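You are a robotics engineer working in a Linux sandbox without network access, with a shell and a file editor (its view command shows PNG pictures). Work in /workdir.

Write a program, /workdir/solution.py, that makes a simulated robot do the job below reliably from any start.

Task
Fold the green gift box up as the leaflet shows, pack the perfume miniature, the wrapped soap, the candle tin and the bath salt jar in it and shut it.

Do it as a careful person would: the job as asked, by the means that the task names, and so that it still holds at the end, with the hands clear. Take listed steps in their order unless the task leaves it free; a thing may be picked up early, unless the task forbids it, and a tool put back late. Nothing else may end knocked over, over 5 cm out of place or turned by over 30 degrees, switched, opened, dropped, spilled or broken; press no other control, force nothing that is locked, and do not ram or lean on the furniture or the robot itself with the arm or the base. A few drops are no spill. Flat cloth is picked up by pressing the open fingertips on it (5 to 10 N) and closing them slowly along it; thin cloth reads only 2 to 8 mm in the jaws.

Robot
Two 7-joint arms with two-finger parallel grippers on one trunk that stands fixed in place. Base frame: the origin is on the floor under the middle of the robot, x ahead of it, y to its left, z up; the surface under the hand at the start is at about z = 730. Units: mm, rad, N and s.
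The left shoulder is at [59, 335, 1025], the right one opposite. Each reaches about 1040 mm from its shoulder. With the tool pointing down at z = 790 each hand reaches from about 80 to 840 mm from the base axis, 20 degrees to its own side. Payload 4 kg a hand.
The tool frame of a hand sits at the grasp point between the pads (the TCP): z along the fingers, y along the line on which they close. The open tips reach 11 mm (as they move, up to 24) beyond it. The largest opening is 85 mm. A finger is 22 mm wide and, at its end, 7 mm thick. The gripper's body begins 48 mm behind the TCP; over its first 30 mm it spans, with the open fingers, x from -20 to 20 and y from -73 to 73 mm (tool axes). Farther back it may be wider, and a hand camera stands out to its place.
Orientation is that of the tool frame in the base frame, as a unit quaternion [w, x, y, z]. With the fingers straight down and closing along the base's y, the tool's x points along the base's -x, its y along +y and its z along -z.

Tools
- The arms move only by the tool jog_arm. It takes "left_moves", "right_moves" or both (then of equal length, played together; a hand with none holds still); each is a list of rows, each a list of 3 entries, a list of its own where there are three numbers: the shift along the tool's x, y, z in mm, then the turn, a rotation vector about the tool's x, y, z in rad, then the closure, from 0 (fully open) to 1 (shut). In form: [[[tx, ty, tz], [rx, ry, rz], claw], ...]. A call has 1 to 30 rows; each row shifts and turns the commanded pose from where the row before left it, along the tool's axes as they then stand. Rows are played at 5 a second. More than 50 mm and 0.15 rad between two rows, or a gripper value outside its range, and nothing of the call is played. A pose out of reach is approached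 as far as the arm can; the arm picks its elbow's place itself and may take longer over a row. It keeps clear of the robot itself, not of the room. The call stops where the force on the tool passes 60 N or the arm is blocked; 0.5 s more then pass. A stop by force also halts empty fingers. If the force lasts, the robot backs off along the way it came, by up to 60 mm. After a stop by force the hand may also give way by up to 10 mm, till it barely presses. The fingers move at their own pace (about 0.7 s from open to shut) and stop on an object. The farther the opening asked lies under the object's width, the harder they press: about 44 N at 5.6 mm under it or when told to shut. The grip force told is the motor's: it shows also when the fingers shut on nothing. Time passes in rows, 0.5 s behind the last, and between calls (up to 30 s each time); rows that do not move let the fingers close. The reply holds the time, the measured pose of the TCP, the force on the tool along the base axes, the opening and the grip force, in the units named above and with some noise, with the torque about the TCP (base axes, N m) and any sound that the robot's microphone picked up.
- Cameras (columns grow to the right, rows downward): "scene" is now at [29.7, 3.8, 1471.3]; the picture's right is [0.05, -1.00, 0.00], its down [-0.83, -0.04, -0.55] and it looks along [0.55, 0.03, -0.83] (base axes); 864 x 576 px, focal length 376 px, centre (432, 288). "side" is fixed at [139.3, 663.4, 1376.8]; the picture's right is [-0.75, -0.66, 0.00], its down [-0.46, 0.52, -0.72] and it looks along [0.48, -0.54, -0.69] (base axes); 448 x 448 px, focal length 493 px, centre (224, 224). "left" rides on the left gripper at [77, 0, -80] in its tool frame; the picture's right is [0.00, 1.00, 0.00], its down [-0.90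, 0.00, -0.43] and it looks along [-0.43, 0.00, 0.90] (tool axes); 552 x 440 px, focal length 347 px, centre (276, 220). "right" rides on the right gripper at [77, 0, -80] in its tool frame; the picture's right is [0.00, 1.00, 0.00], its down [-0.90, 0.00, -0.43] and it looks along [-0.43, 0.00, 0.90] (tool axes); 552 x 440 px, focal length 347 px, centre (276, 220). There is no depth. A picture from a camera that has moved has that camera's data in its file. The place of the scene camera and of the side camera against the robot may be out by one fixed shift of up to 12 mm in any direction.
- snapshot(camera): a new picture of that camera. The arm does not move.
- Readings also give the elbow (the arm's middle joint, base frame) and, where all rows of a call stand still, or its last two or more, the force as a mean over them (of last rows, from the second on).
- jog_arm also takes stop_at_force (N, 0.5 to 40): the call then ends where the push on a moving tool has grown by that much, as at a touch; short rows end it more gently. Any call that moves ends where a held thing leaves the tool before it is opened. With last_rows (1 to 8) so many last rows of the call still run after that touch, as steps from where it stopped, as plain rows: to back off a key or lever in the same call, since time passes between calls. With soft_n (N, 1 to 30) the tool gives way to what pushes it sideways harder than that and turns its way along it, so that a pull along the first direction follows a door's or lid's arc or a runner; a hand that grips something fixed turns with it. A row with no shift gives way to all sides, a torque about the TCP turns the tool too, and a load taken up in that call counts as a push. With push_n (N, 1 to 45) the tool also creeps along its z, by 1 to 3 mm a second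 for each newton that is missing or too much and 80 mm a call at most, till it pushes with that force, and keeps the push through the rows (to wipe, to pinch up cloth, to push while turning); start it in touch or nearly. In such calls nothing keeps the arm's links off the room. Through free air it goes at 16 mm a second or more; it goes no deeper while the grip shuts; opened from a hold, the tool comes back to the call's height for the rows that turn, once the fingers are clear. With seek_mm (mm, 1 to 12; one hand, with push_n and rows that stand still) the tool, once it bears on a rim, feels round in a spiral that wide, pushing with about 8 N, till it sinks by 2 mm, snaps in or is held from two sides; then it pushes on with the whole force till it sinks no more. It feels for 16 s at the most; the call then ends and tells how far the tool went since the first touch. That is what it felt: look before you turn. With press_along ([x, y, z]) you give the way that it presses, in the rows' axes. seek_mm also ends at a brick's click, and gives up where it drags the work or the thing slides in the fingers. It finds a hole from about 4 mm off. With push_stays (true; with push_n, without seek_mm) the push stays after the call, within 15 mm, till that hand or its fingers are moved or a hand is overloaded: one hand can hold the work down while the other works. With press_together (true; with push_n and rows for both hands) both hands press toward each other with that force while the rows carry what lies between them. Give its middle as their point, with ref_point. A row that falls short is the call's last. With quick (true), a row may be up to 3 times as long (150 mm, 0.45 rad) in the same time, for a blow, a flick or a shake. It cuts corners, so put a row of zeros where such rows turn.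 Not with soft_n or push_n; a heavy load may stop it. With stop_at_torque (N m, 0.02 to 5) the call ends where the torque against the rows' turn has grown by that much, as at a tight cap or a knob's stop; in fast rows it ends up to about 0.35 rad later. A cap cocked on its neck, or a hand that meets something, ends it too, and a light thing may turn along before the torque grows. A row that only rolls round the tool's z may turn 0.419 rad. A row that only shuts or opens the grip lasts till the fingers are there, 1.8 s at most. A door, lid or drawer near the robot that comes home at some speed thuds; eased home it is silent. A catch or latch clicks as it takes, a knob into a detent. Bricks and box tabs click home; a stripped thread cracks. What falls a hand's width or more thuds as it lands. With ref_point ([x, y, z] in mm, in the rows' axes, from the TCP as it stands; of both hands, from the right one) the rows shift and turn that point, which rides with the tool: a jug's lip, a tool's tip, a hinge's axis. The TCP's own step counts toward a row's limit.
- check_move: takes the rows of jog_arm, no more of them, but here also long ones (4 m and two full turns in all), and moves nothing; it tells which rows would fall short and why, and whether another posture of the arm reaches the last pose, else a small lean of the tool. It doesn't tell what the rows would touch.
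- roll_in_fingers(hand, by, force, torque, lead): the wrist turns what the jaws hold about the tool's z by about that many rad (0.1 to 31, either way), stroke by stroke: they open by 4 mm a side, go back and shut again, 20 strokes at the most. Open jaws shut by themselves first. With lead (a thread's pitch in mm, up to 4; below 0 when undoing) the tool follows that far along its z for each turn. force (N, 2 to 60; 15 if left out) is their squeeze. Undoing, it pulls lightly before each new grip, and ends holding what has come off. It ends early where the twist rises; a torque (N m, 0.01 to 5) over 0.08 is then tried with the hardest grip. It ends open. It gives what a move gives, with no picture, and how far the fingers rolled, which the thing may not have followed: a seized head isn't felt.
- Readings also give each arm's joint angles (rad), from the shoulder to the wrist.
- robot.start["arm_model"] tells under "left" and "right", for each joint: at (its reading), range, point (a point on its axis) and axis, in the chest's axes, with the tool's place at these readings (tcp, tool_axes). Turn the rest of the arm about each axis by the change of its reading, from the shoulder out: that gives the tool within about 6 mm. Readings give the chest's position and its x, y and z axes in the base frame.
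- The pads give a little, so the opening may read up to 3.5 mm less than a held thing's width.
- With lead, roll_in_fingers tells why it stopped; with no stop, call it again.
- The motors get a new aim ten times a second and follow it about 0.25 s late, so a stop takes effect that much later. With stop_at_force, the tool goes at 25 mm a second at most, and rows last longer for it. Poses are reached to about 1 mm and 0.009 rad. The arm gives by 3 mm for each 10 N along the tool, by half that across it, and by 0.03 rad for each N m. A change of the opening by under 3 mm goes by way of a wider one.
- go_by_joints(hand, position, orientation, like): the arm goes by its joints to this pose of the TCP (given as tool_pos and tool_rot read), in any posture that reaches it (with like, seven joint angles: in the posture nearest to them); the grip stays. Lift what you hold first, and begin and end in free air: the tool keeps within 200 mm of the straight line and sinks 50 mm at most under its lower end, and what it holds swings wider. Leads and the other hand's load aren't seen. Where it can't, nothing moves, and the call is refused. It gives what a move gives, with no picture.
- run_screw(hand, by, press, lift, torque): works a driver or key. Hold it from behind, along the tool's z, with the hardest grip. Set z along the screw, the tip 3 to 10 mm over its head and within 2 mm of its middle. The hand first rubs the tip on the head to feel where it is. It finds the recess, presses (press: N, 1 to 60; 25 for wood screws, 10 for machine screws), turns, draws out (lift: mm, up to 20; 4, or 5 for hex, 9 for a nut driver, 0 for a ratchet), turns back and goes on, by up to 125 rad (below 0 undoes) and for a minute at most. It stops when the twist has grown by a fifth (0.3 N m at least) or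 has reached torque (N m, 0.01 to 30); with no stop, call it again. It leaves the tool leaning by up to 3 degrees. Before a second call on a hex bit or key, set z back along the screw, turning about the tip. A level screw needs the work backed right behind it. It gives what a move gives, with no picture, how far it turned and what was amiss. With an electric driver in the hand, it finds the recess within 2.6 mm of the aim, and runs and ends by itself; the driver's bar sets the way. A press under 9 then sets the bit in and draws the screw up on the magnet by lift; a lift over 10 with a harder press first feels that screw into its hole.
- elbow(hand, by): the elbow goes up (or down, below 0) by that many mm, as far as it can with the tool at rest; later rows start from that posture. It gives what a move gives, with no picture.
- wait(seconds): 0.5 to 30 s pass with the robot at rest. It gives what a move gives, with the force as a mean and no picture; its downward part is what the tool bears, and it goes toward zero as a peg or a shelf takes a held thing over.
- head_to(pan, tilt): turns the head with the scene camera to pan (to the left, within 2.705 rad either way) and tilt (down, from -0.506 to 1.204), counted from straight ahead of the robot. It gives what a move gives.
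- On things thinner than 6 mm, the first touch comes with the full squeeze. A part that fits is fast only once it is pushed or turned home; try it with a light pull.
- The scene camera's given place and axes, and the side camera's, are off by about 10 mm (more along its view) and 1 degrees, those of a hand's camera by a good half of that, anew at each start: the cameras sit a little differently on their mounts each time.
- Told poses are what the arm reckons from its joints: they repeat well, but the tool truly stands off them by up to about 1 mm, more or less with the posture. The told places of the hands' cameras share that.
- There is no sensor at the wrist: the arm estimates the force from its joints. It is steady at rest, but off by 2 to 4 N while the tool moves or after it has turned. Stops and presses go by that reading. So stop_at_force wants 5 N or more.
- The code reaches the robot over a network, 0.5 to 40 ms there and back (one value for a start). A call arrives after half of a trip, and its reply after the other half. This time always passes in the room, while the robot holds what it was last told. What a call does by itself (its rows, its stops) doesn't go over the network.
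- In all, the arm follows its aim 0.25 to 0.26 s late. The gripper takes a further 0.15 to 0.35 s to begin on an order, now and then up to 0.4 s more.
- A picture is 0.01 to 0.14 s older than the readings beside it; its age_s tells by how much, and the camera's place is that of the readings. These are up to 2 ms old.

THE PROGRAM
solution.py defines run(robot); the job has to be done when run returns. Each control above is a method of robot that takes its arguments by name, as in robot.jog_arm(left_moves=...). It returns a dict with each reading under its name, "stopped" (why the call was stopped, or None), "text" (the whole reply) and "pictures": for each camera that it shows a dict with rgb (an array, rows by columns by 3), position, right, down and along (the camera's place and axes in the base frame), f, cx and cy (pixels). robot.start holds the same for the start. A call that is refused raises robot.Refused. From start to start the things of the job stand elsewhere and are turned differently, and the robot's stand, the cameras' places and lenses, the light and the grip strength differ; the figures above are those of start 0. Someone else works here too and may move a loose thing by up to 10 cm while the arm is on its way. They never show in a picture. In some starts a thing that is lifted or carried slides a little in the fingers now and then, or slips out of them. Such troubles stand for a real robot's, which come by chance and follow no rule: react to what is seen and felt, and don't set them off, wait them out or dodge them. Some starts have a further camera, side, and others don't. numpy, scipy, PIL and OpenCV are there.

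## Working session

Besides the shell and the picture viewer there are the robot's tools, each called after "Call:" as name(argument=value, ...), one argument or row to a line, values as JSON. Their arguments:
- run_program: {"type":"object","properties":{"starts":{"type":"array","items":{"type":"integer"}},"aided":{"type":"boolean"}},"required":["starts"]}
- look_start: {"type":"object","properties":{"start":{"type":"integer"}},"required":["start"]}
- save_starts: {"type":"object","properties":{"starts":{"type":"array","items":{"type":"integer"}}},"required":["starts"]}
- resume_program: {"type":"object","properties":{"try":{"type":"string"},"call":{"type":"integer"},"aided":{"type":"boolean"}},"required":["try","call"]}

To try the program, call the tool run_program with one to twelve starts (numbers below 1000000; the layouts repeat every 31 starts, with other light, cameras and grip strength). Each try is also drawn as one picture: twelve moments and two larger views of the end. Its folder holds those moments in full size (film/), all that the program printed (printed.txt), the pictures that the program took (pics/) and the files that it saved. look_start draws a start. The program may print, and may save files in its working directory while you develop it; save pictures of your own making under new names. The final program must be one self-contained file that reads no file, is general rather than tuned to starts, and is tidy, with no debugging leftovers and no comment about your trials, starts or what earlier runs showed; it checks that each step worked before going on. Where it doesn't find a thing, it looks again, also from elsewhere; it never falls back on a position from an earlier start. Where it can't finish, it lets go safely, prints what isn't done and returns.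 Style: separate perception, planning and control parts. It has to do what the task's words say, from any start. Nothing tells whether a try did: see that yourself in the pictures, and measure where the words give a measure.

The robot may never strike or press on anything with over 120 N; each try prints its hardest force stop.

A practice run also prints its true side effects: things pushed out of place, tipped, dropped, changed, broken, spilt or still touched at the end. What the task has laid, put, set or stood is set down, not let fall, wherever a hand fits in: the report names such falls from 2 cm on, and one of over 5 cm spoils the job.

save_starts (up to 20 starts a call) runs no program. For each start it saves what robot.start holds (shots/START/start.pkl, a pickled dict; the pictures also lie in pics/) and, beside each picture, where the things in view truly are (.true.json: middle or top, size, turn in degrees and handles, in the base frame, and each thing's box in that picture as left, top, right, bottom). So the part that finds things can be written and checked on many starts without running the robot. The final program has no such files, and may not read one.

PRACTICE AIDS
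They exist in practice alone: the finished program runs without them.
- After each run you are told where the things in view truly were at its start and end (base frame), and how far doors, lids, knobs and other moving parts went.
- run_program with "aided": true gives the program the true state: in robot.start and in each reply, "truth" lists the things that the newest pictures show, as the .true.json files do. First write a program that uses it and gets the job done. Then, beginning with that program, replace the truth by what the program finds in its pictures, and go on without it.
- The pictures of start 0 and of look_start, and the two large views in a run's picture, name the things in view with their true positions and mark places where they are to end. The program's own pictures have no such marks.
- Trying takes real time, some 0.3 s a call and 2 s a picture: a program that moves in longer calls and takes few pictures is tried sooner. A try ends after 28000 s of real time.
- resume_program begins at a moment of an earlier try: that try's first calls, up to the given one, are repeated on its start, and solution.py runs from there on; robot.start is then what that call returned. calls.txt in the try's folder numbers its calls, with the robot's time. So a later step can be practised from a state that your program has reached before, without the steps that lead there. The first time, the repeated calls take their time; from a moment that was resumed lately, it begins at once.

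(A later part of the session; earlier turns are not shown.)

```bash
cd /workdir && cat src/p3_plan.py
```

```text
# ======================================================================================
# Planning. A hand's pose is the place of its shut fingertips and its axes.
# ======================================================================================

SHOULDERS = {"left": vec(59, 335, 1025), "right": vec(59, -335, 1025)}
UPPER_ARM, FOREARM = 420.0, 314.0
AWKWARD, IMPOSSIBLE = 1.7, 50.0
GRASP_HEIGHT = 3.0
SHUT_BALLS = hand_balls() - [0, 0, TIP, 0]
OUTER_BALLS = SHUT_BALLS[[0, 2, 5, 7, 12, 18]]


def hand_axes(camera, toward=0.0, lean=0.0):
    """Axes of a hand with its camera to one bearing and its top leaning toward another."""
    upright = np.stack([heading(camera), -heading(camera + 90.0), -UP], 1)
    return turn(heading(toward + 90.0), lean) @ upright


PARKED = {"left": (vec(330, 410, 950), hand_axes(-25)), "right": (vec(330, -410, 950), hand_axes(25))}


def split_axes(axes):
    """The reverse of hand_axes: the camera's bearing and the lean as a rotation vector."""
    across = np.cross(-UP, axes[:, 2])
    lean = unit(across) * np.arcsin(min(np.linalg.norm(across), 1.0))
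    return bearing(Rotation.from_rotvec(-lean).apply(axes[:, 0].copy())), lean


def balls_at(tips, axes, balls=SHUT_BALLS):
    return tips[..., None, :] + np.einsum("...ij,bj->...bi", axes, balls[:, :3])


def hands_gap(tips_a, axes_a, tips_b, axes_b):
    apart = balls_at(tips_a, axes_a)[..., None, :] - balls_at(tips_b, axes_b)[..., None, :, :]
    return (np.linalg.norm(apart, axis=-1) - SHUT_BALLS[:, 3:] - SHUT_BALLS[:, 3]).min((-1, -2))


def excess(value, easy, limit):
    """Cost that grows from 0 at `easy` to 1 at `limit` and leaps beyond."""
    part = np.maximum((value - easy) / (limit - easy), 0)
    return part ** 2 + IMPOSSIBLE * (part > 1)


def forearm_at(hand, tips, axes):
    """Three points from the wrist toward the elbow, with the elbow up."""
    wrist = tips - axes[..., 2] * (TIP + WRIST)
    span = wrist - SHOULDERS[hand]
    reach, along = np.linalg.norm(span, axis=-1, keepdims=True), unit(span)
    upper = (UPPER_ARM ** 2 - FOREARM ** 2 + reach ** 2) / (2 * reach)
    rise = np.sqrt(np.maximum(UPPER_ARM ** 2 - upper ** 2, 0))
    back = unit(along * (upper - reach) + unit(UP - along * along[..., 2:]) * rise)
    return np.stack([wrist + back * length for length in (0, 95, 190)], -2)


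def posture(hand, forearm, axes):
    """Reach (mm), wrist bend and wrist roll (degrees) of an arm."""
    forward = unit(forearm[..., 0, :] - forearm[..., 1, :])
    bend = np.degrees(np.arccos(np.clip(np.sum(forward * axes[..., 2], -1), -1, 1)))
    hinge = np.cross(forward, axes[..., 2])
    roll = np.degrees(np.arctan2(np.sum(hinge * axes[..., 0], -1), -np.sum(hinge * axes[..., 1], -1)))
    return np.linalg.norm(forearm[..., 0, :] - SHOULDERS[hand], axis=-1), bend, roll


def crowding(left, right):
    """Cost of two forearms that are near each other or crossed."""
    apart = np.min([np.sum((left[..., i, :] - right[..., j, :]) ** 2, -1) for i in range(3) for j in range(3)], 0)
    between = (left - right)[..., 0, :2]
    aside = [np.sum(between * unit((arm[..., 0, :] - SHOULDERS[hand])[..., 1::-1]) * [-1, 1], -1)
             for hand, arm in zip(HANDS, (left, right))]
    return excess(np.sqrt(apart), 165, 112) + excess(np.maximum(*aside), 70, 10)


@dataclass
class Block:
    """Something to keep clear of: a cuboid on the table whose -y face may lean back."""
    pose: np.ndarray
    size: tuple
    slope: float = 0.0

    def gap(self, points):
        x, y, z = np.moveaxis(to_local(self.pose, points), -1, 0)
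        before = (self.slope * z - self.size[1] / 2 - y) / np.hypot(1, self.slope)
        outside = np.stack([abs(x) - self.size[0] / 2, np.maximum(before, y - self.size[1] / 2), z - self.size[2]])
        return np.linalg.norm(np.maximum(outside, 0), axis=0) + np.minimum(outside.max(0), 0)

    def corners(self):
        return to_base(self.pose, [(x * self.size[0] / 2, y * self.size[1] / 2, 0) for x in (-1, 1) for y in (-1, 1)])


def walls(pose):
    """The standing walls of the open box."""
    return [Block(vec(*to_base(pose, (x, y, 0))[:2], pose[2]), (*size, 41)) for x, y, size in (
        (0, -73, (196, 10)), (-96.5, 0, (3, 150)), (96.5, 0, (3, 150)), (-72, 72, (48, 5)), (72, 72, (48, 5)))]


class Room:
    """The things round the box, and the part of the table that is known to be there."""

    BORNE = vec(*[(x, y, 0) for x in (-90, 90) for y in (-72, 225)])

    def __init__(self):
        self.blocks = {"trunk": Block(vec(0, 0, 0), (260, 500, 900))}
        self.table = np.empty((0, 3))

    def add(self, name, block):
        self.blocks[name] = block
        self.note_table(block.corners())

    def note_table(self, points):
        points = np.concatenate([self.table, points])
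        self.table = points[ConvexHull(points[:, :2]).vertices]

    def gap(self, points, ignore=None):
        return np.min([block.gap(points) for name, block in self.blocks.items() if name != ignore], 0)

    def over_edge(self, points):
        return hull_distance(self.table, points)

    def strain(self, hand, tips, axes, ignore=None):
        """Cost of a hand's pose: reach, wrist angles and nearness to things."""
        reach, bend, roll = posture(hand, forearm_at(hand, tips, axes), axes)
        gap = (self.gap(balls_at(tips, axes, OUTER_BALLS), ignore) - OUTER_BALLS[:, 3]).min(-1)
        return (excess(reach, 620, 720) + excess(reach, 370, 280) + excess(bend, 38, 16) + excess(bend, 95, 112)
                + excess(abs(roll), 120, 158) + excess(gap, 35, 8) + IMPOSSIBLE * (reach > UPPER_ARM + FOREARM))

    def strain_alone(self, hand, tips, axes, ignore=None):
        """Cost of a hand's pose while the other hand is parked."""
        parked = PARKED[other(hand)]
        arms = {hand: forearm_at(hand, tips, axes), other(hand): forearm_at(other(hand), *parked)}
        return self.strain(hand, tips, axes, ignore) + excess(hands_gap(tips, axes, *parked), 35, 5) + crowding(**arms)


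def glide(room, hand, start, end):
    """Tips and axes from one pose to another, turning whichever way round is easier on the wrist."""
    (first, first_lean), (last, last_lean) = split_axes(start[1]), split_axes(end[1])
    short = wrap(last - first)

    def poses(swing, count):
        leans = Rotation.from_rotvec(np.linspace(first_lean, last_lean, count)).as_matrix()
        return np.linspace(start[0], end[0], count), leans @ [hand_axes(c) for c in np.linspace(first, first + swing, count)]
    swing = min((short, short - np.copysign(360, short)),
                key=lambda swing: room.strain(hand, *poses(swing, 25)).mean() + abs(swing) / 1000)
    turned = np.radians(abs(swing)) + np.linalg.norm(last_lean - first_lean)
    return lambda count: poses(swing, count + 1), int(max(np.linalg.norm(end[0] - start[0]) / 44, turned / 0.135)) + 1


def transit(room, starts, ends):
    """Paths for both hands from one pair of poses to another, clear of each other and of the room."""
    def apart(poses, hand, distance):
        wrists = {h: tip - axes[:, 2] * 150 for h, (tip, axes) in poses.items()}
        return poses[hand][0] + unit((wrists[hand] - wrists[other(hand)]) * [1, 1, 0]) * distance, poses[hand][1]

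    def homeward(poses, hand, distance):
        way = PARKED[hand][0] - poses[hand][0]
        return poses[hand][0] + unit(way) * min(distance, np.linalg.norm(way)), poses[hand][1]

    def together(firsts, lasts):
        glides = {hand: glide(room, hand, firsts[hand], lasts[hand]) for hand in HANDS}
        count = max(count for _, count in glides.values())
        return {hand: poses(count) for hand, (poses, _) in glides.items()}

    def cost(legs):
        left, right = ([np.concatenate([leg[hand][part] for leg in legs]) for part in (0, 1)] for hand in HANDS)
        costs = (excess(hands_gap(*left, *right), 35, 5) + room.strain("left", *left) + room.strain("right", *right)
                 + crowding(forearm_at("left", *left), forearm_at("right", *right)))
        return costs.max() + costs.sum() / 30 + len(costs) / 100

    options = []
    for dodge, distance in [(apart, 0), (apart, 60), (apart, 130), (homeward, 100), (homeward, 220), (homeward, 600)]:
        first, last = ({hand: dodge(poses, hand, distance) for hand in HANDS} for poses in (starts, ends))
        ways_out = [together(starts, first), together(last, ends)] if distance else []
        for halfway in [[]] + [[{hand: last[hand], other(hand): first[other(hand)]}] for hand in HANDS]:
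            stops = [first] + halfway + [last]
            options.append(ways_out[:1] + [together(*pair) for pair in zip(stops, stops[1:])] + ways_out[1:])
    legs = min(options, key=cost)
    return {hand: [pose for leg in legs for pose in list(zip(*leg[hand]))[1:]] for hand in HANDS}


def viewpoint(room, hand, target, distance, turns):
    """The easiest pose from which the hand's camera looks at a target; `turns` are counted from the arm's way."""
    ahead = bearing(target - SHOULDERS[hand])
    poses = []
    for swing, lean in itertools.product(turns, (0, 10, 20, 30, 40)):
        axes = hand_axes(ahead + swing, ahead + 180, lean)
        poses.append((target - axes @ (CAMERA_PLACE + CAMERA_VIEW * distance), axes, lean / 60))
    return min(poses, key=lambda pose: room.strain_alone(hand, *pose[:2]) + pose[2])[:2]


def spread_out(poses, points):
    """Box-frame points (any shape) at each of many box poses."""
    origins, frames = frame(poses)
    return np.einsum("pij,...j->p...i", frames, points) + origins.reshape(-1, *[1] * (points.ndim - 1), 3)


class Role:
    """The ways in which one hand can play its part: for each, its key poses in the box frame and a cost."""

    def __init__(self, ways, costs=None, farthest=1200):
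        self.tips = np.array([[tip for tip, _ in way] for way in ways], float)
        self.axes = np.array([[axes for _, axes in way] for way in ways])
        self.costs = np.zeros(len(ways)) if costs is None else np.array(costs, float)
        self.farthest = farthest

    def keep(self, which):
        self.tips, self.axes, self.costs = self.tips[which], self.axes[which], self.costs[which]

    def at(self, room, hand, poses):
        """For each box pose and way: the cost, and the forearm's places."""
        tips, axes = spread_out(poses, self.tips), np.einsum("pij,nkjl->pnkil", frame(poses)[1], self.axes)
        lever = np.linalg.norm((tips[..., 0, :] - SHOULDERS[hand])[..., :2], axis=-1)
        off_table = (self.tips[:, 0, 2] < CARD) * (room.over_edge(tips[..., 0, :]) > 8)
        return (room.strain(hand, tips, axes).max(-1) + self.costs + excess(lever, self.farthest - 170, self.farthest)
                + off_table, forearm_at(hand, tips, axes))


def working(tips, options):
    """Passing the tips with one attitude. An option is (camera, toward, lean, shift of the tips, cost)."""
    return Role([[(np.add(tip, shift), hand_axes(*attitude)) for tip in tips] for *attitude, shift, _ in options],
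                [option[-1] for option in options])


def upright(tips, cameras):
    return working(tips, [(camera, 0, 0, 0, 0) for camera in cameras])


def edge_on(tips, outward, play, most_twist):
    """Pushing at a card's edge: the hand may turn or lean along the edge, and shift along it."""
    attitudes = [(0, 0, 0), (-most_twist, 0, 0.3), (most_twist, 0, 0.3), (0, -14, 0.4), (0, 14, 0.4)]
    return working(tips, [(outward + side + twist, outward + 90, lean, heading(outward + 90) * shift,
                           cost + abs(shift) / 200) for side in (0, 180) for twist, lean, cost in attitudes
                          for shift in {0, -play, play}])


def holding(spots, angles, farthest):
    """Pressing on one of the spots at any lean that clears the standing panels; a far hand can't press hard."""
    leans = [(0, 0), *itertools.product(range(0, 360, 45), (14, 27))]
    options = list(itertools.product(enumerate(spots), range(0, 360, 45), leans))
    role = Role([[((*spot, CARD + lean / 6), hand_axes(camera, toward, lean))]
                 for (_, spot), camera, (toward, lean) in options],
                [0.15 * rank + lean / 150 for (rank, _), _, (_, lean) in options], farthest)
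    edges = to_local((0, 0, 0), BLANK.edges((0, 0, 0), angles)[::3])
    edges = np.concatenate([edges[edges[:, 2] > 12], [(0, 0, -999)]])
    gap = cKDTree(edges).query(balls_at(role.tips[:, 0], role.axes[:, 0]))[0] - SHUT_BALLS[:, 3]
    role.costs += excess(gap.min(1), 16, 4)
    return role


@dataclass
class Stance:
    """Which hand works in a step and in which of its ways, and each hand's key poses in the box frame."""
    cost: float
    worker: str
    way: int
    keys: dict


class Step:
    """One step of the leaflet: the hinge angles that it should leave, the least that will do, and the hands' parts."""

    def __init__(self, picture, name, motion, where, leaves, goal, worker, helper=None):
        self.name, self.motion, self.where, self.leaves, self.goal = name, motion, where, leaves, goal
        self.picture, self.worker, self.helper = picture, worker, helper
        self.misses = {hand: np.zeros(len(worker.costs)) for hand in HANDS}     # how often each way has failed
        if helper:
            gap = hands_gap(worker.tips[:, None], worker.axes[:, None], helper.tips, helper.axes).min(-1)
            aside = np.abs(np.cross(unit(worker.tips[:, 0] - worker.tips[:, -1])[:, None],
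                                    worker.tips[:, None, 0] - helper.tips[:, 0])[..., 2])
            pairs = excess(gap, 38, 8) + helper.costs + (motion == "raise_flap") * excess(aside, 0, 60)
            useful = (pairs < 1.3).any(0)
            self.pairs = (pairs - helper.costs)[:, useful]
            helper.keep(useful)

    def choices(self, room, poses):
        """The likeliest choices at each box pose: costs, and for each the hand, its way and the helper's way."""
        costs, choices, rows = [], [], np.arange(len(poses))[:, None]
        for number, hand in enumerate(HANDS):
            cost, arm = self.worker.at(room, hand, poses)
            cost = cost + 0.4 * self.misses[hand]
            if self.motion == "pack":
                cost = cost + room.strain(hand, to_base(room.blocks["board"].pose, UP * 90), PARKED[hand][1])
            way = helper_way = np.indices(cost.shape)[1]
            if self.helper:
                helper_cost, helper_arm = self.helper.at(room, other(hand), poses)
                cost = (cost[:, :, None] + helper_cost[:, None] + self.pairs).reshape(len(poses), -1)
                best = np.argpartition(cost, min(80, cost.shape[1] - 1))[:, :80]
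                way, helper_way = np.unravel_index(best, self.pairs.shape)
                arms = {hand: arm[rows, way], other(hand): helper_arm[rows, helper_way]}
                cost = cost[rows, best] + crowding(**arms).max(-1)
            costs.append(cost)
            choices.append(np.stack([np.full_like(way, number), way, helper_way], -1))
        return np.concatenate(costs, 1), np.concatenate(choices, 1)

    def stance(self, room, pose):
        costs, choices = self.choices(room, pose[None])
        hand, way, helper_way = choices[0, np.argmin(costs)]
        keys = {HANDS[hand]: list(zip(self.worker.tips[way], self.worker.axes[way]))}
        if self.helper:
            keys[HANDS[1 - hand]] = list(zip(self.helper.tips[helper_way], self.helper.axes[helper_way]))
        return Stance(costs.min(), HANDS[hand], way, keys)


def leaflet_steps():
    """The steps in the leaflet's order."""
    steps, angles, sides = [], {}, (("left", -1), ("right", 1))

    def add(picture, name, motion, where, leaves, goal, worker, spots=None):
        angles.update(leaves)
        helper = spots and holding(spots, angles, {"roll_wall": 710, "raise_flap": 790}.get(motion, 1200))
        steps.append(Step(picture, name, motion, where, leaves, goal, worker, helper))

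    def add_flap(picture, name, hinge, outward, length, leaves, goal, spots):
        tips = [vec(*hinge, 0) + heading(outward) * out + UP * z for out, z in ((length + 22, 1), (-16, 10))]
        add(picture, name, "raise_flap", (heading(outward), length), leaves, {name: goal},
            edge_on(tips, outward, 30, 30), spots)

    for side, s in sides:
        leaves = {side + " side": 89, side + " front ear": -38, side + " back ear": -38}
        add_flap(2, side + " side", (s * 96.5, 0), 90 - s * 90, 38.5, leaves, 83, [(-s * 5, 0), (-s * 30, 0), (-s * 52, 0)])
    ear_options = [(camera, toward, lean, 0, lean / 40 + camera % 180 / 600) for camera in range(0, 360, 90)
                   for toward, lean in ((0, 0), (0, 12), (90, 12), (180, 12), (270, 12))]
    for (side, sx), (end, sy) in itertools.product(sides, (("back", 1), ("front", -1))):
        name = f"{side} {end} ear"
        tips = [(sx * 140, sy * 70, 10), (sx * 96, sy * 112, 12), (sx * 68, sy * 52, 16)]
        add(3, name, "swing_ear", (sx, sy), {name: 93 if sy > 0 else 85}, {name: 85 if sy > 0 else 70},
            working(tips, ear_options), [(-sx * 5, -sy * 10), (-sx * 40, -sy * 35)])
    add(4, "front wall", "roll_wall", (), dict.fromkeys(FRONT_STRIP, 90), {"front wall": ROLLED},
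        edge_on([(0, -180, 1), (0, -88, 65), (0, -40, 4)], 270, 0, 8), [(0, 35), (0, 52), (-35, 45), (35, 45)])
    for side, s in sides:
        add_flap(6, side + " wing", (s * 92, 196), 90 - s * 90, 29.5, {side + " wing": 95}, 87,
                 [(-s * 5, 196), (-s * 30, 196), (-s * 52, 196)])
    add_flap(6, "flap", (0, 257.7), 90, 30, {"flap": 52}, 42, [(0, 165), (0, 145)])
    add(6.5, "goods", "pack", (), {}, {}, upright([(x, y, 10) for x in (-42, 42) for y in (-27, 28)], range(0, 360, 90)))
    back = [((0, 300, 1), 0), ((0, 160, 120), 20), ((0, 118, 8), 20), ((0, 82, 25), 16), ((0, 72, 42), 0)]
    front = [((2, -22, 5), 10)] * 3 + [((0, -87, 8), 28), ((0, -72, 45), 3)]
    twists = (0, -15, 15, -30, 30)
    steps.append(Step(7, "lid", "shut_lid", (), {"back wall": 88, "lid": 93, "flap": 86},
                      {"back wall": 80, "lid": 82},
                      Role([[(tip, hand_axes(90, 90, lean)) for tip, lean in back]]),
                      Role([[(tip, hand_axes(270 + twist, 270, lean)) for tip, lean in front] for twist in twists],
                           [abs(twist) / 50 for twist in twists])))
    return steps


def due(steps):
    """The steps that may come next: those of the first one's picture in the leaflet."""
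    return [step for step in steps if step.picture == steps[0].picture]


def pose_costs(room, steps, poses):
    """For each box pose, the cost of going on there; steps that need the box moved again count as AWKWARD."""
    total, alive = np.zeros(len(poses)), np.ones(len(poses), bool)
    for number, (_, group) in enumerate(itertools.groupby(steps, lambda step: step.picture)):
        group = list(group)
        costs = np.full((len(group), len(poses)), AWKWARD)
        for first in range(0, alive.sum(), 200):
            chunk = np.flatnonzero(alive)[first:first + 200]
            costs[:, chunk] = [step.choices(room, poses[chunk])[0].min(1) for step in group]
        total += np.minimum(costs, AWKWARD).sum(0) + (number == 0) * costs.min(0)
        alive &= costs.max(0) < AWKWARD
    return total


def plan_grasp(room, good, place, foot_z, box_pose, neighbours):
    """(hand, its pose at the good, its opening, its axes at the slot in the box frame), for the least strain."""
    tip = vec(*place[:2], foot_z + GRASP_HEIGHT)
    slot = to_base(box_pose, (*good.slot, CARD + GRASP_HEIGHT))
    cameras = np.arange(0, 360, 15) if good.is_round else place[2] + vec(90, 270)

    def gap(camera):
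        """Room round the open fingers; a wall between a finger and the good leaves none."""
        spans = good.size[0] / 2 + vec(14, 10, 6, 2)
        fingers = tip + np.multiply.outer(np.outer((-1, 1), spans), heading(camera + 90)) + UP * 12
        gaps = np.min([block.gap(fingers) for block in neighbours], (0, 1))
        return (gaps[0] if gaps.min() > 1 else gaps.min()) - 12

    options = []
    for hand, lean in itertools.product(HANDS, (0, -12, 12)):
        def axes(camera):
            return hand_axes(camera, camera, lean)

        def at_good(camera):
            return room.strain_alone(hand, tip, axes(camera), ignore="board") + excess(gap(camera), 12, -6)

        def at_slot(camera):
            return room.strain_alone(hand, slot, axes(box_pose[2] + camera))
        pick, put = min(cameras, key=at_good), min((90, 270) if good.is_round else (0, 180), key=at_slot)
        opening = good.size[0] + np.interp(gap(pick), [-6, 0], [9, 18])
        options.append((at_good(pick) + at_slot(put) + abs(lean) / 12, hand, (tip, axes(pick)), opening, axes(put)))
    return min(options, key=lambda option: option[0])[1:]


def slide_route(room, pose, angles, steps):
    """Where to slide the box for the steps: (gain, hand, its grip on a standing side, box poses on the way)."""
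    ticks = [np.arange(-400, 401, 20.0)] * 2 + [np.arange(-210, 211, 10.0)]
    ticks = [t[(t == 0) | ((t + at > low) & (t + at < high))] + at
             for t, at, low, high in zip(ticks, pose, (280, -200, -999), (720, 420, 999))]
    shape = tuple(map(len, ticks))
    poses = np.stack(np.meshgrid(*ticks, indexing="ij"), -1).reshape(-1, 3)
    start = np.argmin(np.abs(poses - pose).sum(1))
    outline = to_local(pose, BLANK.edges(pose, angles)[BLANK.is_cut][::5]) * [1, 1, 0]
    gap = room.gap(spread_out(poses, outline)).min(1)
    hazard = excess(gap, 35, min(8, gap[start] - 1)) + excess(room.over_edge(poses), -60, 0)
    index = np.arange(len(poses)).reshape(shape)
    padded = np.pad(index, 1, constant_values=-1)
    links = []
    for move in itertools.product((0, 1, 2), repeat=3):
        ends = padded[tuple(slice(m, m + n) for m, n in zip(move, shape))]
        links.append(np.stack([index, ends])[:, (ends >= 0) & (ends != index)])
    first, second = np.concatenate(links, 1)
    lengths = np.linalg.norm((poses[first] - poses[second]) * [1, 1, 3], axis=1)
    routes = []
    for hand, (side, s), camera in itertools.product(HANDS, (("left", -1), ("right", 1)), (90, 270)):
        if 70 < angles.get(side + " side", 0) < 105:
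            grip = upright([(s * 96.5, -12, 20)], [camera])    # beside and above the goods
            cost = hazard + grip.at(room, hand, poses)[0][:, 0]
            free = (cost[first] < IMPOSSIBLE) & (cost[second] < IMPOSSIBLE)
            graph = csr_matrix(((lengths * (1 + cost[second]))[free], (first[free], second[free])), (len(poses),) * 2)
            routes.append((hand, grip, *dijkstra(graph, indices=start, return_predecessors=True)))
    if not routes:
        return 0.0, None, None, []
    effort = np.array([route[2] for route in routes]) / 1200
    borne = room.over_edge(spread_out(poses, room.BORNE)).max(1) < 3
    goals = np.flatnonzero((np.isfinite(effort.min(0)) & borne & (gap > 25)) | (index.ravel() == start))
    totals = pose_costs(room, steps, poses[goals]) + effort.min(0)[goals]
    way = [goals[np.argmin(totals)]]
    hand, grip, _, previous = routes[np.argmin(effort[:, way[0]])]
    while way[-1] != start:
        way.append(previous[way[-1]])
    gain = pose_costs(room, steps, pose[None])[0] - totals.min()
    return gain, hand, (grip.tips[0, 0], grip.axes[0, 0]), poses[way[::-1]]
```

```bash
cd /workdir && cat src/p4_control.py
```

```text
# ======================================================================================
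# Control
# ======================================================================================

JOINT_GIVE = vec(1.0, 1.0, 1.0, 1.0, 1.6, 1.6, 1.6) * 1e-6     # rad per N mm
HAND_GIVE = vec(0.22, 0.22, 0.32)                               # mm per N along the tool's axes
MOST_GIVE = 29.0
FULL_OPENING = 85.0
PAD = vec(*[(x, y, 0) for x in (-10.6, 10.6) for y in (-6.5, 6.5)])
FINGERS = np.concatenate([PAD, [(x, y, -6) for x in (-7.5, 7.5) for y in (-12.5, 12.5)]])


def tip_retreat(opening):
    """How far the fingertips draw back as they open."""
    return 56.7 - np.sqrt(57.0 ** 2 - (opening / 2 - 6) ** 2)


class Arms:
    """Both arms: what they were told, what they report and how they give under load."""

    def __init__(self, robot):
        self.robot, self.reply, self.model = robot, robot.start, robot.start["arm_model"]
        self.aims = {hand: self.pose(hand) for hand in HANDS}
        self.openings = dict.fromkeys(HANDS, FULL_OPENING)
        self.clicks = 0
        self.is_cramped = False     # an arm has come to its limits, or to the other arm

    def call(self, control, **arguments):
        try:
            self.reply = getattr(self.robot, control)(**arguments)
        except self.robot.Refused as refusal:
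            self.aims = {hand: self.pose(hand) for hand in HANDS}
            raise Trouble(f"{control} was refused: {refusal}") from refusal
        self.clicks += self.reply["text"].count("click")

    def pose(self, hand):
        axes = Rotation.from_quat(np.roll(self.reply[hand + "_tool_rot"], -1)).as_matrix()
        return vec(*self.reply[hand + "_tool_pos"]) + axes[:, 2] * TIP, axes

    def width(self, hand):
        return self.reply[hand + "_grip_width"]

    def balls(self):
        """Balls (x, y, z, radius) that wrap both arms."""
        balls = []
        for hand in HANDS:
            (tip, axes), elbow = self.pose(hand), vec(*self.reply[hand + "_elbow"])
            own = hand_balls(self.width(hand))
            balls.append(np.c_[tip + (own[:, :3] - UP * TIP) @ axes.T, own[:, 3]])
            for end, radius in ((tip - axes[:, 2] * (TIP + WRIST), 55), (SHOULDERS[hand], 68)):
                balls.append(np.c_[np.linspace(elbow, end, 8), np.full(8, radius)])
        return np.concatenate(balls)

    def give(self, hand):
        """The matrix that takes a force at the fingertips to how far they yield."""
        model, (tip, axes) = self.model[hand], self.pose(hand)
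        rot, shift = np.transpose(self.reply["chest axes"]), vec(*self.reply["chest position"])
        levers = []
        for point, axis, at, now in zip(model["point"], model["axis"], model["at"], self.reply[hand + "_joint angles"]):
            levers.append(np.cross(rot @ unit(axis), tip - rot @ point - shift))
            step = turn(axis, np.degrees(now - at))
            rot, shift = rot @ step, shift + rot @ (point - step @ point)
        return np.transpose(levers) * JOINT_GIVE @ levers + axes * HAND_GIVE @ axes.T

    def lag(self, hand):
        """How far the fingertips stay short of their aim."""
        return self.aims[hand][0] - self.pose(hand)[0]

    def rows(self, paths, pace):
        """The jog rows that lead the hands together through their poses, `pace` mm a row at most."""
        rows = {hand: [] for hand in paths}
        for index in range(max(map(len, paths.values()))):
            legs, count = {}, 1
            for hand, path in paths.items():
                (tip, axes), (new_tip, new_axes) = self.aims[hand], path[min(index, len(path) - 1)]
                spin = Rotation.from_matrix(axes.T @ new_axes).as_rotvec()
                count = max(count, np.linalg.norm(new_tip - tip) / pace, np.linalg.norm(spin) / 0.14)
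                legs[hand], self.aims[hand] = (tip, axes, new_tip - tip, spin), (new_tip, new_axes)
            count = int(np.ceil(count - 1e-6))
            for hand, (tip, axes, shift, spin) in legs.items():
                step = Rotation.from_rotvec(spin / count).as_matrix()
                for _ in range(count):
                    move = axes.T @ shift / count - (step[:, 2] - UP) * TIP
                    rows[hand].append([move.tolist(), (spin / count).tolist(), 1 - self.openings[hand] / FULL_OPENING])
                    axes = axes @ step
        return rows

    def play(self, paths, pace=45.0):
        rows = self.rows(paths, pace)
        for first in range(0, len(next(iter(rows.values()))), 30):
            self.call("jog_arm", **{hand + "_moves": rows[hand][first:first + 30] for hand in paths})
            short = "out of reach" in self.reply["text"]
            if short or self.reply["stopped"]:
                self.is_cramped |= short or "other arm" in self.reply["text"]
                self.aims.update({hand: self.pose(hand) for hand in paths})
                raise Trouble(self.reply["stopped"] or "a pose was out of reach")

    def play_free(self, paths, pace=45.0):
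        """Move through free air, and take up the small error with which the hands arrive."""
        self.play({hand: list(path) + [path[-1]] for hand, path in paths.items()}, pace)
        for hand in paths:
            if np.linalg.norm(self.lag(hand)) > 6:
                raise Trouble(f"the {hand} hand did not arrive")
            self.aims[hand] = self.pose(hand)[0], self.aims[hand][1]

    def grip(self, hand, opening):
        self.openings[hand] = float(np.clip(opening, 0, FULL_OPENING))
        self.play({hand: [self.aims[hand]]})

    def wait(self, seconds):
        self.call("wait", seconds=seconds)

    def rise(self, height):
        """Take off any push, then lift both hands straight up to a height over the table."""
        poses = {hand: (self.pose(hand)[0], self.aims[hand][1]) for hand in HANDS}
        if max(np.linalg.norm(self.lag(hand)) for hand in HANDS) > 3:
            self.play({hand: [(tip + UP, axes)] for hand, (tip, axes) in poses.items()}, 8)
        self.play({hand: [(tip + UP * max(TABLE_Z + height - tip[2], 0), axes)]
                   for hand, (tip, axes) in poses.items()}, 25)

    def unwind(self):
        """Park both hands by the joints, in the plain elbow-up posture."""
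        for hand in sorted(HANDS, key=lambda hand: -np.linalg.norm(self.pose(hand)[0] - PARKED[hand][0])):
            (tip, axes), side = PARKED[hand], 1 if hand == "left" else -1
            swing = -side * np.radians(bearing(tip - SHOULDERS[hand]))
            roll = wrap(np.pi - side * np.radians(bearing(-axes[:, 0])) - swing, 2 * np.pi)
            self.call("go_by_joints", hand=hand, position=(tip - axes[:, 2] * TIP).tolist(),
                      orientation=np.roll(Rotation.from_matrix(axes).as_quat(), 1).tolist(),
                      like=[swing, 0.5, 0, 1.5, 0, 1.1, roll])
            self.aims[hand] = self.pose(hand) if self.reply["stopped"] else (tip, axes)
            self.grip(hand, 0)
        self.is_cramped = False


def set_down(arms, hand):
    """Lower what a hand holds till it is borne, however far it has slid in the fingers, and let it go."""
    tip, axes = arms.aims[hand]
    for z in np.arange(arms.pose(hand)[0][2] - 4, TABLE_Z - 4, -4.0):
        arms.play({hand: [(vec(*tip[:2], z), axes)]})
        if arms.lag(hand)[2] < -2:
            break
    arms.play({hand: [(arms.pose(hand)[0], axes)]})
    arms.grip(hand, arms.width(hand) + 11)


class Finger:
    """One hand, addressed in the box frame."""

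    def __init__(self, arms, hand, box):
        self.arms, self.hand, self.box = arms, hand, box

    def axes(self):
        return frame(self.box.pose)[1].T @ self.arms.aims[self.hand][1]

    def tip(self):
        return to_local(self.box.pose, self.arms.pose(self.hand)[0])

    def aim(self, tip, push=(0, 0, 0), axes=None):
        """The pose to ask for so that the tip, held back at `tip`, pushes with the force `push`."""
        turned = frame(self.box.pose)[1]
        give = self.arms.give(self.hand) @ turned @ push
        give *= MOST_GIVE / max(np.linalg.norm(give), MOST_GIVE)
        return to_base(self.box.pose, tip) + give, turned @ (self.axes() if axes is None else axes)

    def touching(self, point, normal, axes=None, corners=FINGERS):
        """Where the tip is when the fingers touch, at `point`, a surface with that outward normal."""
        corners = corners @ (self.axes() if axes is None else axes).T
        heights = corners @ normal
        weights = np.exp((heights.min() - heights) / 1.2)
        corner = weights @ corners / weights.sum()
        return point - corner + normal * (corner @ normal - heights.min())

    def follow(self, aims, pace=45.0):
        self.arms.play({self.hand: aims}, pace)

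    def move(self, tip, push=(0, 0, 0), pace=25.0):
        self.follow([self.aim(tip, push)], pace)

    def move_free(self, tip, pace=25.0):
        self.arms.play_free({self.hand: [self.aim(tip)]}, pace)

    def stand_off(self, out):
        """From a point on the table to the tip, when the pad stands there and faces against `out`."""
        pad = PAD @ self.axes().T
        return -out * (pad @ out).min() - UP * pad[:, 2].min()


def swung(out, degrees):
    """The ways along a panel and toward which it turns, when it is folded up by an angle."""
    a = np.radians(degrees)
    return out * np.cos(a) + UP * np.sin(a), UP * np.cos(a) - out * np.sin(a)


def hold_down(finger, spot, force, brace=(0, 0, 0)):
    """Press on the card at a spot (x, y, height of its surface)."""
    tip = vec(*spot[:2], finger.touching(vec(*spot), UP)[2])
    finger.move(tip - UP, pace=4)
    finger.move(tip, brace - UP * force, pace=6)
    if abs(finger.tip()[2] - tip[2]) > 6:
        raise Trouble("the holding finger did not land on the card")


def find_edge(finger, edge, out, force):
    """Slide the pad over the table against a cut edge and push on it; returns where the tip then is."""
    tip = edge + finger.stand_off(out)
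    finger.move_free(tip + out * 9 + UP * 7)
    finger.move(tip + out * 9 - UP * 5, pace=4)
    sunk = tip[2] - finger.tip()[2]
    if sunk > 2.8:  # the finger is past the table's edge, and has to get over it first
        finger.follow([finger.aim(tip + UP + out * distance) for distance in (9, 9, -4)], 4)
    tip[2] -= min(sunk, 0.7)
    expected = tip @ out
    finger.move(tip - out * 4, -UP * 5, pace=4)
    for _ in range(4):
        finger.move(tip, -out * force - UP * 3, pace=4)
        short = (finger.tip() - tip) @ out
        tip = tip + out * short
        if abs(tip @ out - expected) > 10:
            raise Trouble("the card's edge was not where it was seen")
        if abs(short) < 1.2:
            break
    return tip


def loosen_edge(finger, tip, out, force):
    """Lift a pushed edge a little and let it sink gently, so that it stays just off the table; push on it anew."""
    finger.follow([finger.aim(tip + UP * z, -out * force) for z in (8, 5)]
                  + [finger.aim(tip + UP * 4), finger.aim(tip + UP * 3 + out * 3)], 2)
    finger.follow([finger.aim(tip + out * 3, -UP * 2), finger.aim(tip, -out * force - UP * 2)], 3)


def lift_edge(finger, tip, out, length, force, lead):
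    """Lead a pushed edge up round its hinge to 60 degrees; friction makes it follow."""
    pivot, aims = tip - out * length + UP * 0.5, []
    for angle in np.linspace(0, 61, int(11 + length / 11) + 1)[1:]:
        along, ahead = swung(out, angle)
        tip = pivot + along * length + ahead * lead * np.interp(angle, [0, 14, 25, 60], [0, 0.7, 0.9, 0.4])
        aims.append(finger.aim(tip, -along * force * np.interp(angle, [25, 60], [1, 0.8])))
    finger.follow(aims)


def crease(finger, hinge, out, length, angle, force, seconds):
    """Push a half-raised panel upright and on to `angle`, so that it stands when it has sprung back."""
    radius, stand_off = 0.7 * length, finger.stand_off(out)

    def on_panel(degrees):
        along, ahead = swung(out, degrees)
        return finger.touching(hinge + UP * CARD / 2 + along * radius - ahead * CARD / 2, -ahead)

    def pressing(degrees, push):
        return finger.aim(on_panel(degrees), swung(out, degrees)[1] * push)
    clear = hinge + stand_off + out * (length + 6)
    finger.follow([finger.aim(clear + UP * max(finger.tip()[2] - 4, 5)), finger.aim(clear + UP * 5)], 12)
    finger.follow([finger.aim(hinge + stand_off + out * length * np.cos(np.radians(d))
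                              + UP * np.interp(d, [25, 90], [5, radius]), -out * 6) for d in np.linspace(25, 80, 8)]
                  + [pressing(d, np.interp(d, [80, angle - 20, angle], [4, min(force, 8), force]))
                     for d in np.linspace(84, angle, int((angle - 80) / 9) + 1)])
    for _ in range(3):
        short = (on_panel(angle) - finger.tip()) @ swung(out, angle)[1]
        if short < 0.6:
            break
        force += min(2.2 * short, 5)
        finger.follow([pressing(angle, force)])
    finger.arms.wait(seconds)
    finger.follow([pressing(d, 0) for d in np.linspace(angle - 10, 70, 5)]
                  + [finger.aim(hinge + stand_off + out * 24 + UP * radius)])


def swing_ear(finger, sx, sy, angle, force, seconds):
    """Sweep an ear in round its upright hinge."""
    def pressing(degrees, push):
        a = np.radians(degrees)
        along, normal = vec(-sx * np.sin(a), sy * np.cos(a), 0), vec(sx * np.cos(a), sy * np.sin(a), 0)
        point = vec(96.5 * sx, 73.3 * sy, np.interp(degrees, [20, 110], [10, 16])) + along * 27
        return finger.aim(point + normal * (CARD / 2 - (FINGERS @ finger.axes().T @ normal).min()), -normal * push)
    finger.follow([pressing(-65, 0)] + [pressing(d, np.interp(d, [angle - 20, angle], [2, force]))
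                                        for d in np.linspace(-65, angle, 19)], 15)
    finger.arms.wait(seconds)
    finger.follow([pressing(d, 0) for d in np.linspace(angle - 15, 55, 7)])


def square_side(finger, sx, sy):
    """From beside a folded ear, go round the corner and push its side upright again."""
    out = vec(sx, 0, 0)
    upright = finger.touching(vec(97.5 * sx, 48 * sy, 0), out) * [1, 1, 0] + UP * 26
    finger.follow([finger.aim(upright + out * 17 + vec(0, sy * 52, 0)), finger.aim(upright + out * 17)], 25)
    finger.follow([finger.aim(upright, -out * 4)] * 2 + [finger.aim(upright + out * 8)], 5)


def roll_wall(finger, wall, top, inner):
    """Push the front strip upright from the angles that it has, then over the ears and down to the box's floor."""
    out = vec(0, -1, 0)

    def leading(y, z, push=(0, 0, 0)):
        return finger.aim(vec(0, y, z) + finger.stand_off(out), push)

    def trailing(y, z, push=(0, 0, 0)):
        return finger.aim(vec(0, y, z) + finger.stand_off(-out), push)
    if wall > ROLLED:
        aims = [leading(-160, 62), trailing(-52, 62)]
    elif top + inner > 60:
        corners = [out * 78 + swung(out, angle)[0] * 38 for angle in np.linspace(min(wall, 80), 90, 6)]
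        finger.follow([leading(corners[0][1] - 22, corners[0][2] - 10)] + [leading(y, z - 8) for _, y, z in corners], 15)
        finger.follow([leading(y, z) for y, z in ((-78, 36), (-76.5, 42), (-72, 42), (-69, 40), (-65, 37), (-48, 36))], 1.5)
        if finger.arms.lag(finger.hand) @ frame(finger.box.pose)[1] @ out < -9:
            raise Trouble("the finger did not get over the front wall")
        aims = [trailing(y, z, -out * 4 - UP * 12) for y, z in np.linspace((-70, 44), (-62, 41), 3)]
        aims += [trailing(y, z, -UP * 8) for y, z in np.linspace((-60, 36), (-54, 22), 4)]
    else:
        aims = []
        for angle in np.arange(wall, 56, 8.0):
            along = swung(out, angle + top + inner)[0]
            _, y, z = out * 76.5 + swung(out, angle)[0] * 38 + swung(out, angle + top)[0] * 7 + along * 26
            aims += [leading(y - 20, z)] * (not aims) + [leading(y, z)]
        aims += [leading(y, z) for y, z in ((-108, 68), (-98, 66), (-88, 65), (-78, 64))]
        for angle in np.arange(35, 131, 5.0):
            along, ahead = swung(out, 90 + angle)
            point = vec(0, -76.5, 39.5) + 7 * swung(out, 90 + angle / 2)[0] + along * 28 - ahead * CARD / 2
            aims.append(finger.aim(finger.touching(point, -ahead, corners=PAD), ahead * 6))
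    finger.follow(aims + [trailing(-52, z, out * 3 - UP * 4) for z in np.linspace(20, CARD, 7)], 15)


def push_tabs(finger):
    """Work the inner wall's foot to its slots, dragging up and down on it in turn, then press on the wall's top."""
    out, low = vec(0, -1, 0), finger.tip()[2] + 0.5
    ramp = [(force, 0.25) for force in (10, 16, 20, 23, 25, 25)]
    for force, drag in ramp + [(22, -0.5), (25, 0.45), (25, 0.45)] * 6 + [(22, -0.5)]:
        finger.move((0, finger.tip()[1] - 1, low), (out + UP * drag) * force, pace=3)
        if finger.arms.clicks >= TABS or finger.tip()[1] < -66:     # home, or the box is sliding
            break
    wall = min(finger.tip()[1] - 14, -73)
    finger.move(finger.tip() - out * 6, pace=6)
    finger.follow([finger.aim((0, finger.tip()[1], 54)), finger.aim((0, wall, 50))], 25)
    hold_down(finger, (0, wall, 41), 22)


def on_lid(wall, lid, distance):
    """A point on the lid's outer face at a distance from its hinge, for angles of back wall and lid."""
    back = vec(0, 1, 0)
    along, ahead = swung(back, wall + lid)
    return vec(0, 76.5, CARD / 2) + swung(back, wall)[0] * 38 + along * distance - ahead * CARD / 2


class LidHand:
    """A hand at the back (side 1) or front (side -1) of the box, led by the pad's edge that faces it."""

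    def __init__(self, finger, side):
        self.finger, self.side, self.camera = finger, side, split_axes(finger.axes())[0]

    def aim(self, point, lean, push=(0, 0, 0)):
        axes = hand_axes(self.camera, 90 * self.side, lean)
        return self.finger.aim(self.finger.touching(vec(*point), vec(0, self.side, 0), axes, PAD), push, axes)

    def trace(self, points, lean, pace=45.0, push=(0, 0, 0)):
        """Lead the edge through points (y, z) in the box's middle plane."""
        self.finger.follow([self.aim((0, *point), lean, push) for point in points], pace)

    def carry(self, keys, rows=4):
        """Lead the edge over the lid by keys (back wall's angle, lid's angle, distance, lift, lean)."""
        aims = []
        for first, last in zip(keys, keys[1:]):
            for wall, lid, distance, lift, lean in np.linspace(first, last, rows + 1)[1:]:
                aims.append(self.aim(on_lid(wall, lid, distance) + UP * lift, lean))
        self.finger.follow(aims)


def crease_lid(back):
    """With the floor held down, raise the lid and fold it till it and the back wall stay half raised."""
    find_edge(back.finger, vec(0, 259.2, 0), vec(0, 1, 0), 10)
    back.carry([(0, 0, 138, 0, 0), (4, 12, 138, 0, 0), (9, 28, 139, 0, 0), (12, 46, 140, 0, 0)])
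    back.trace([(270, 100), (290, 16)], 0, 20)
    back.carry([(0, 14, 165, -22, 0), (0, 15, 143, -22, 0), (8, 38, 143, -22, 8), (10, 62, 121, 0, 20),
                (9, 83, 105, 0, 20), (3, 89, 50, 0, 20), (0, 88, 10, 0, 20)])
    back.trace([(114, 8), (112, 8)] + [on_lid(a, 0, 0)[1:] + [-2.5 - 1.5 * np.sin(np.radians(a)), 9]
                                       for a in (4, 8, 12, 16, 21, 26, 31, 36, 41, 46)], 20)
    back.finger.arms.wait(2)
    back.trace([(100, 26), (110, 18), (125, 12), (160, 12)], 20)


def crease_back_wall(back, front):
    """With the front hand as a stop, push the back wall upright."""
    front.trace([(-96, 55)], 28)
    front.trace([(-96, 12), (-90, 12)], 28, 15)
    front.trace([(-78, 12)], 28, 4)
    points = [(76.5 + 38 * np.cos(np.radians(a)) - 6, 1.5 + 38 * np.sin(np.radians(a)) - np.interp(a, [22, 45, 90], [7, 8, 12]))
              for a in np.linspace(28, 98, 12)]
    back.trace([(140, 9), (122, 9), (113, 9), (109, 9)] + points, 16)
    back.finger.arms.wait(4)
    back.trace([(80, 27), (92, 26), (105, 24), (120, 24)], 16)


def pin_lid(back):
    """Bring the lid over and pin its hinge down on the back ears."""
    back.carry([(30, 50, 17, 0, 16), (48, 50, 17, 0, 16), (66, 54, 17, 0, 16), (84, 60, 17, 0, 16),
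                (92, 66, 17, 0, 16), (92, 72, 17, -2, 16)])
    back.finger.follow([back.aim((0, 60, 45.5), 16, vec(0, -2, -24))], 3)


def tuck_lid(back, front):
    """Push the flap in over the front wall, let the lid sink, and press it home."""
    front.trace([(-104, 30)], 20)
    front.trace([(y, 45) for y in (-104, -92, -87, -83, -79, -75, -71, -67, -64, -61)], 3)
    back.finger.follow([back.aim((0, y, z), lean, vec(0, -5, -26))
                        for y, z, lean in np.linspace((62, 45.5, 16), (61, 41, 0), 7)[1:]])
    front.finger.follow([front.aim((x, -61, 45), 3) for x in (20, -20, 0)], 7)
    front.trace([(-70, 45), (-80, 48), (-85, 75), (-40, 80)], 3, 20)
    front.trace([(-40, 37)], 3, 6, -UP * 8)
    back.finger.arms.wait(5)
```

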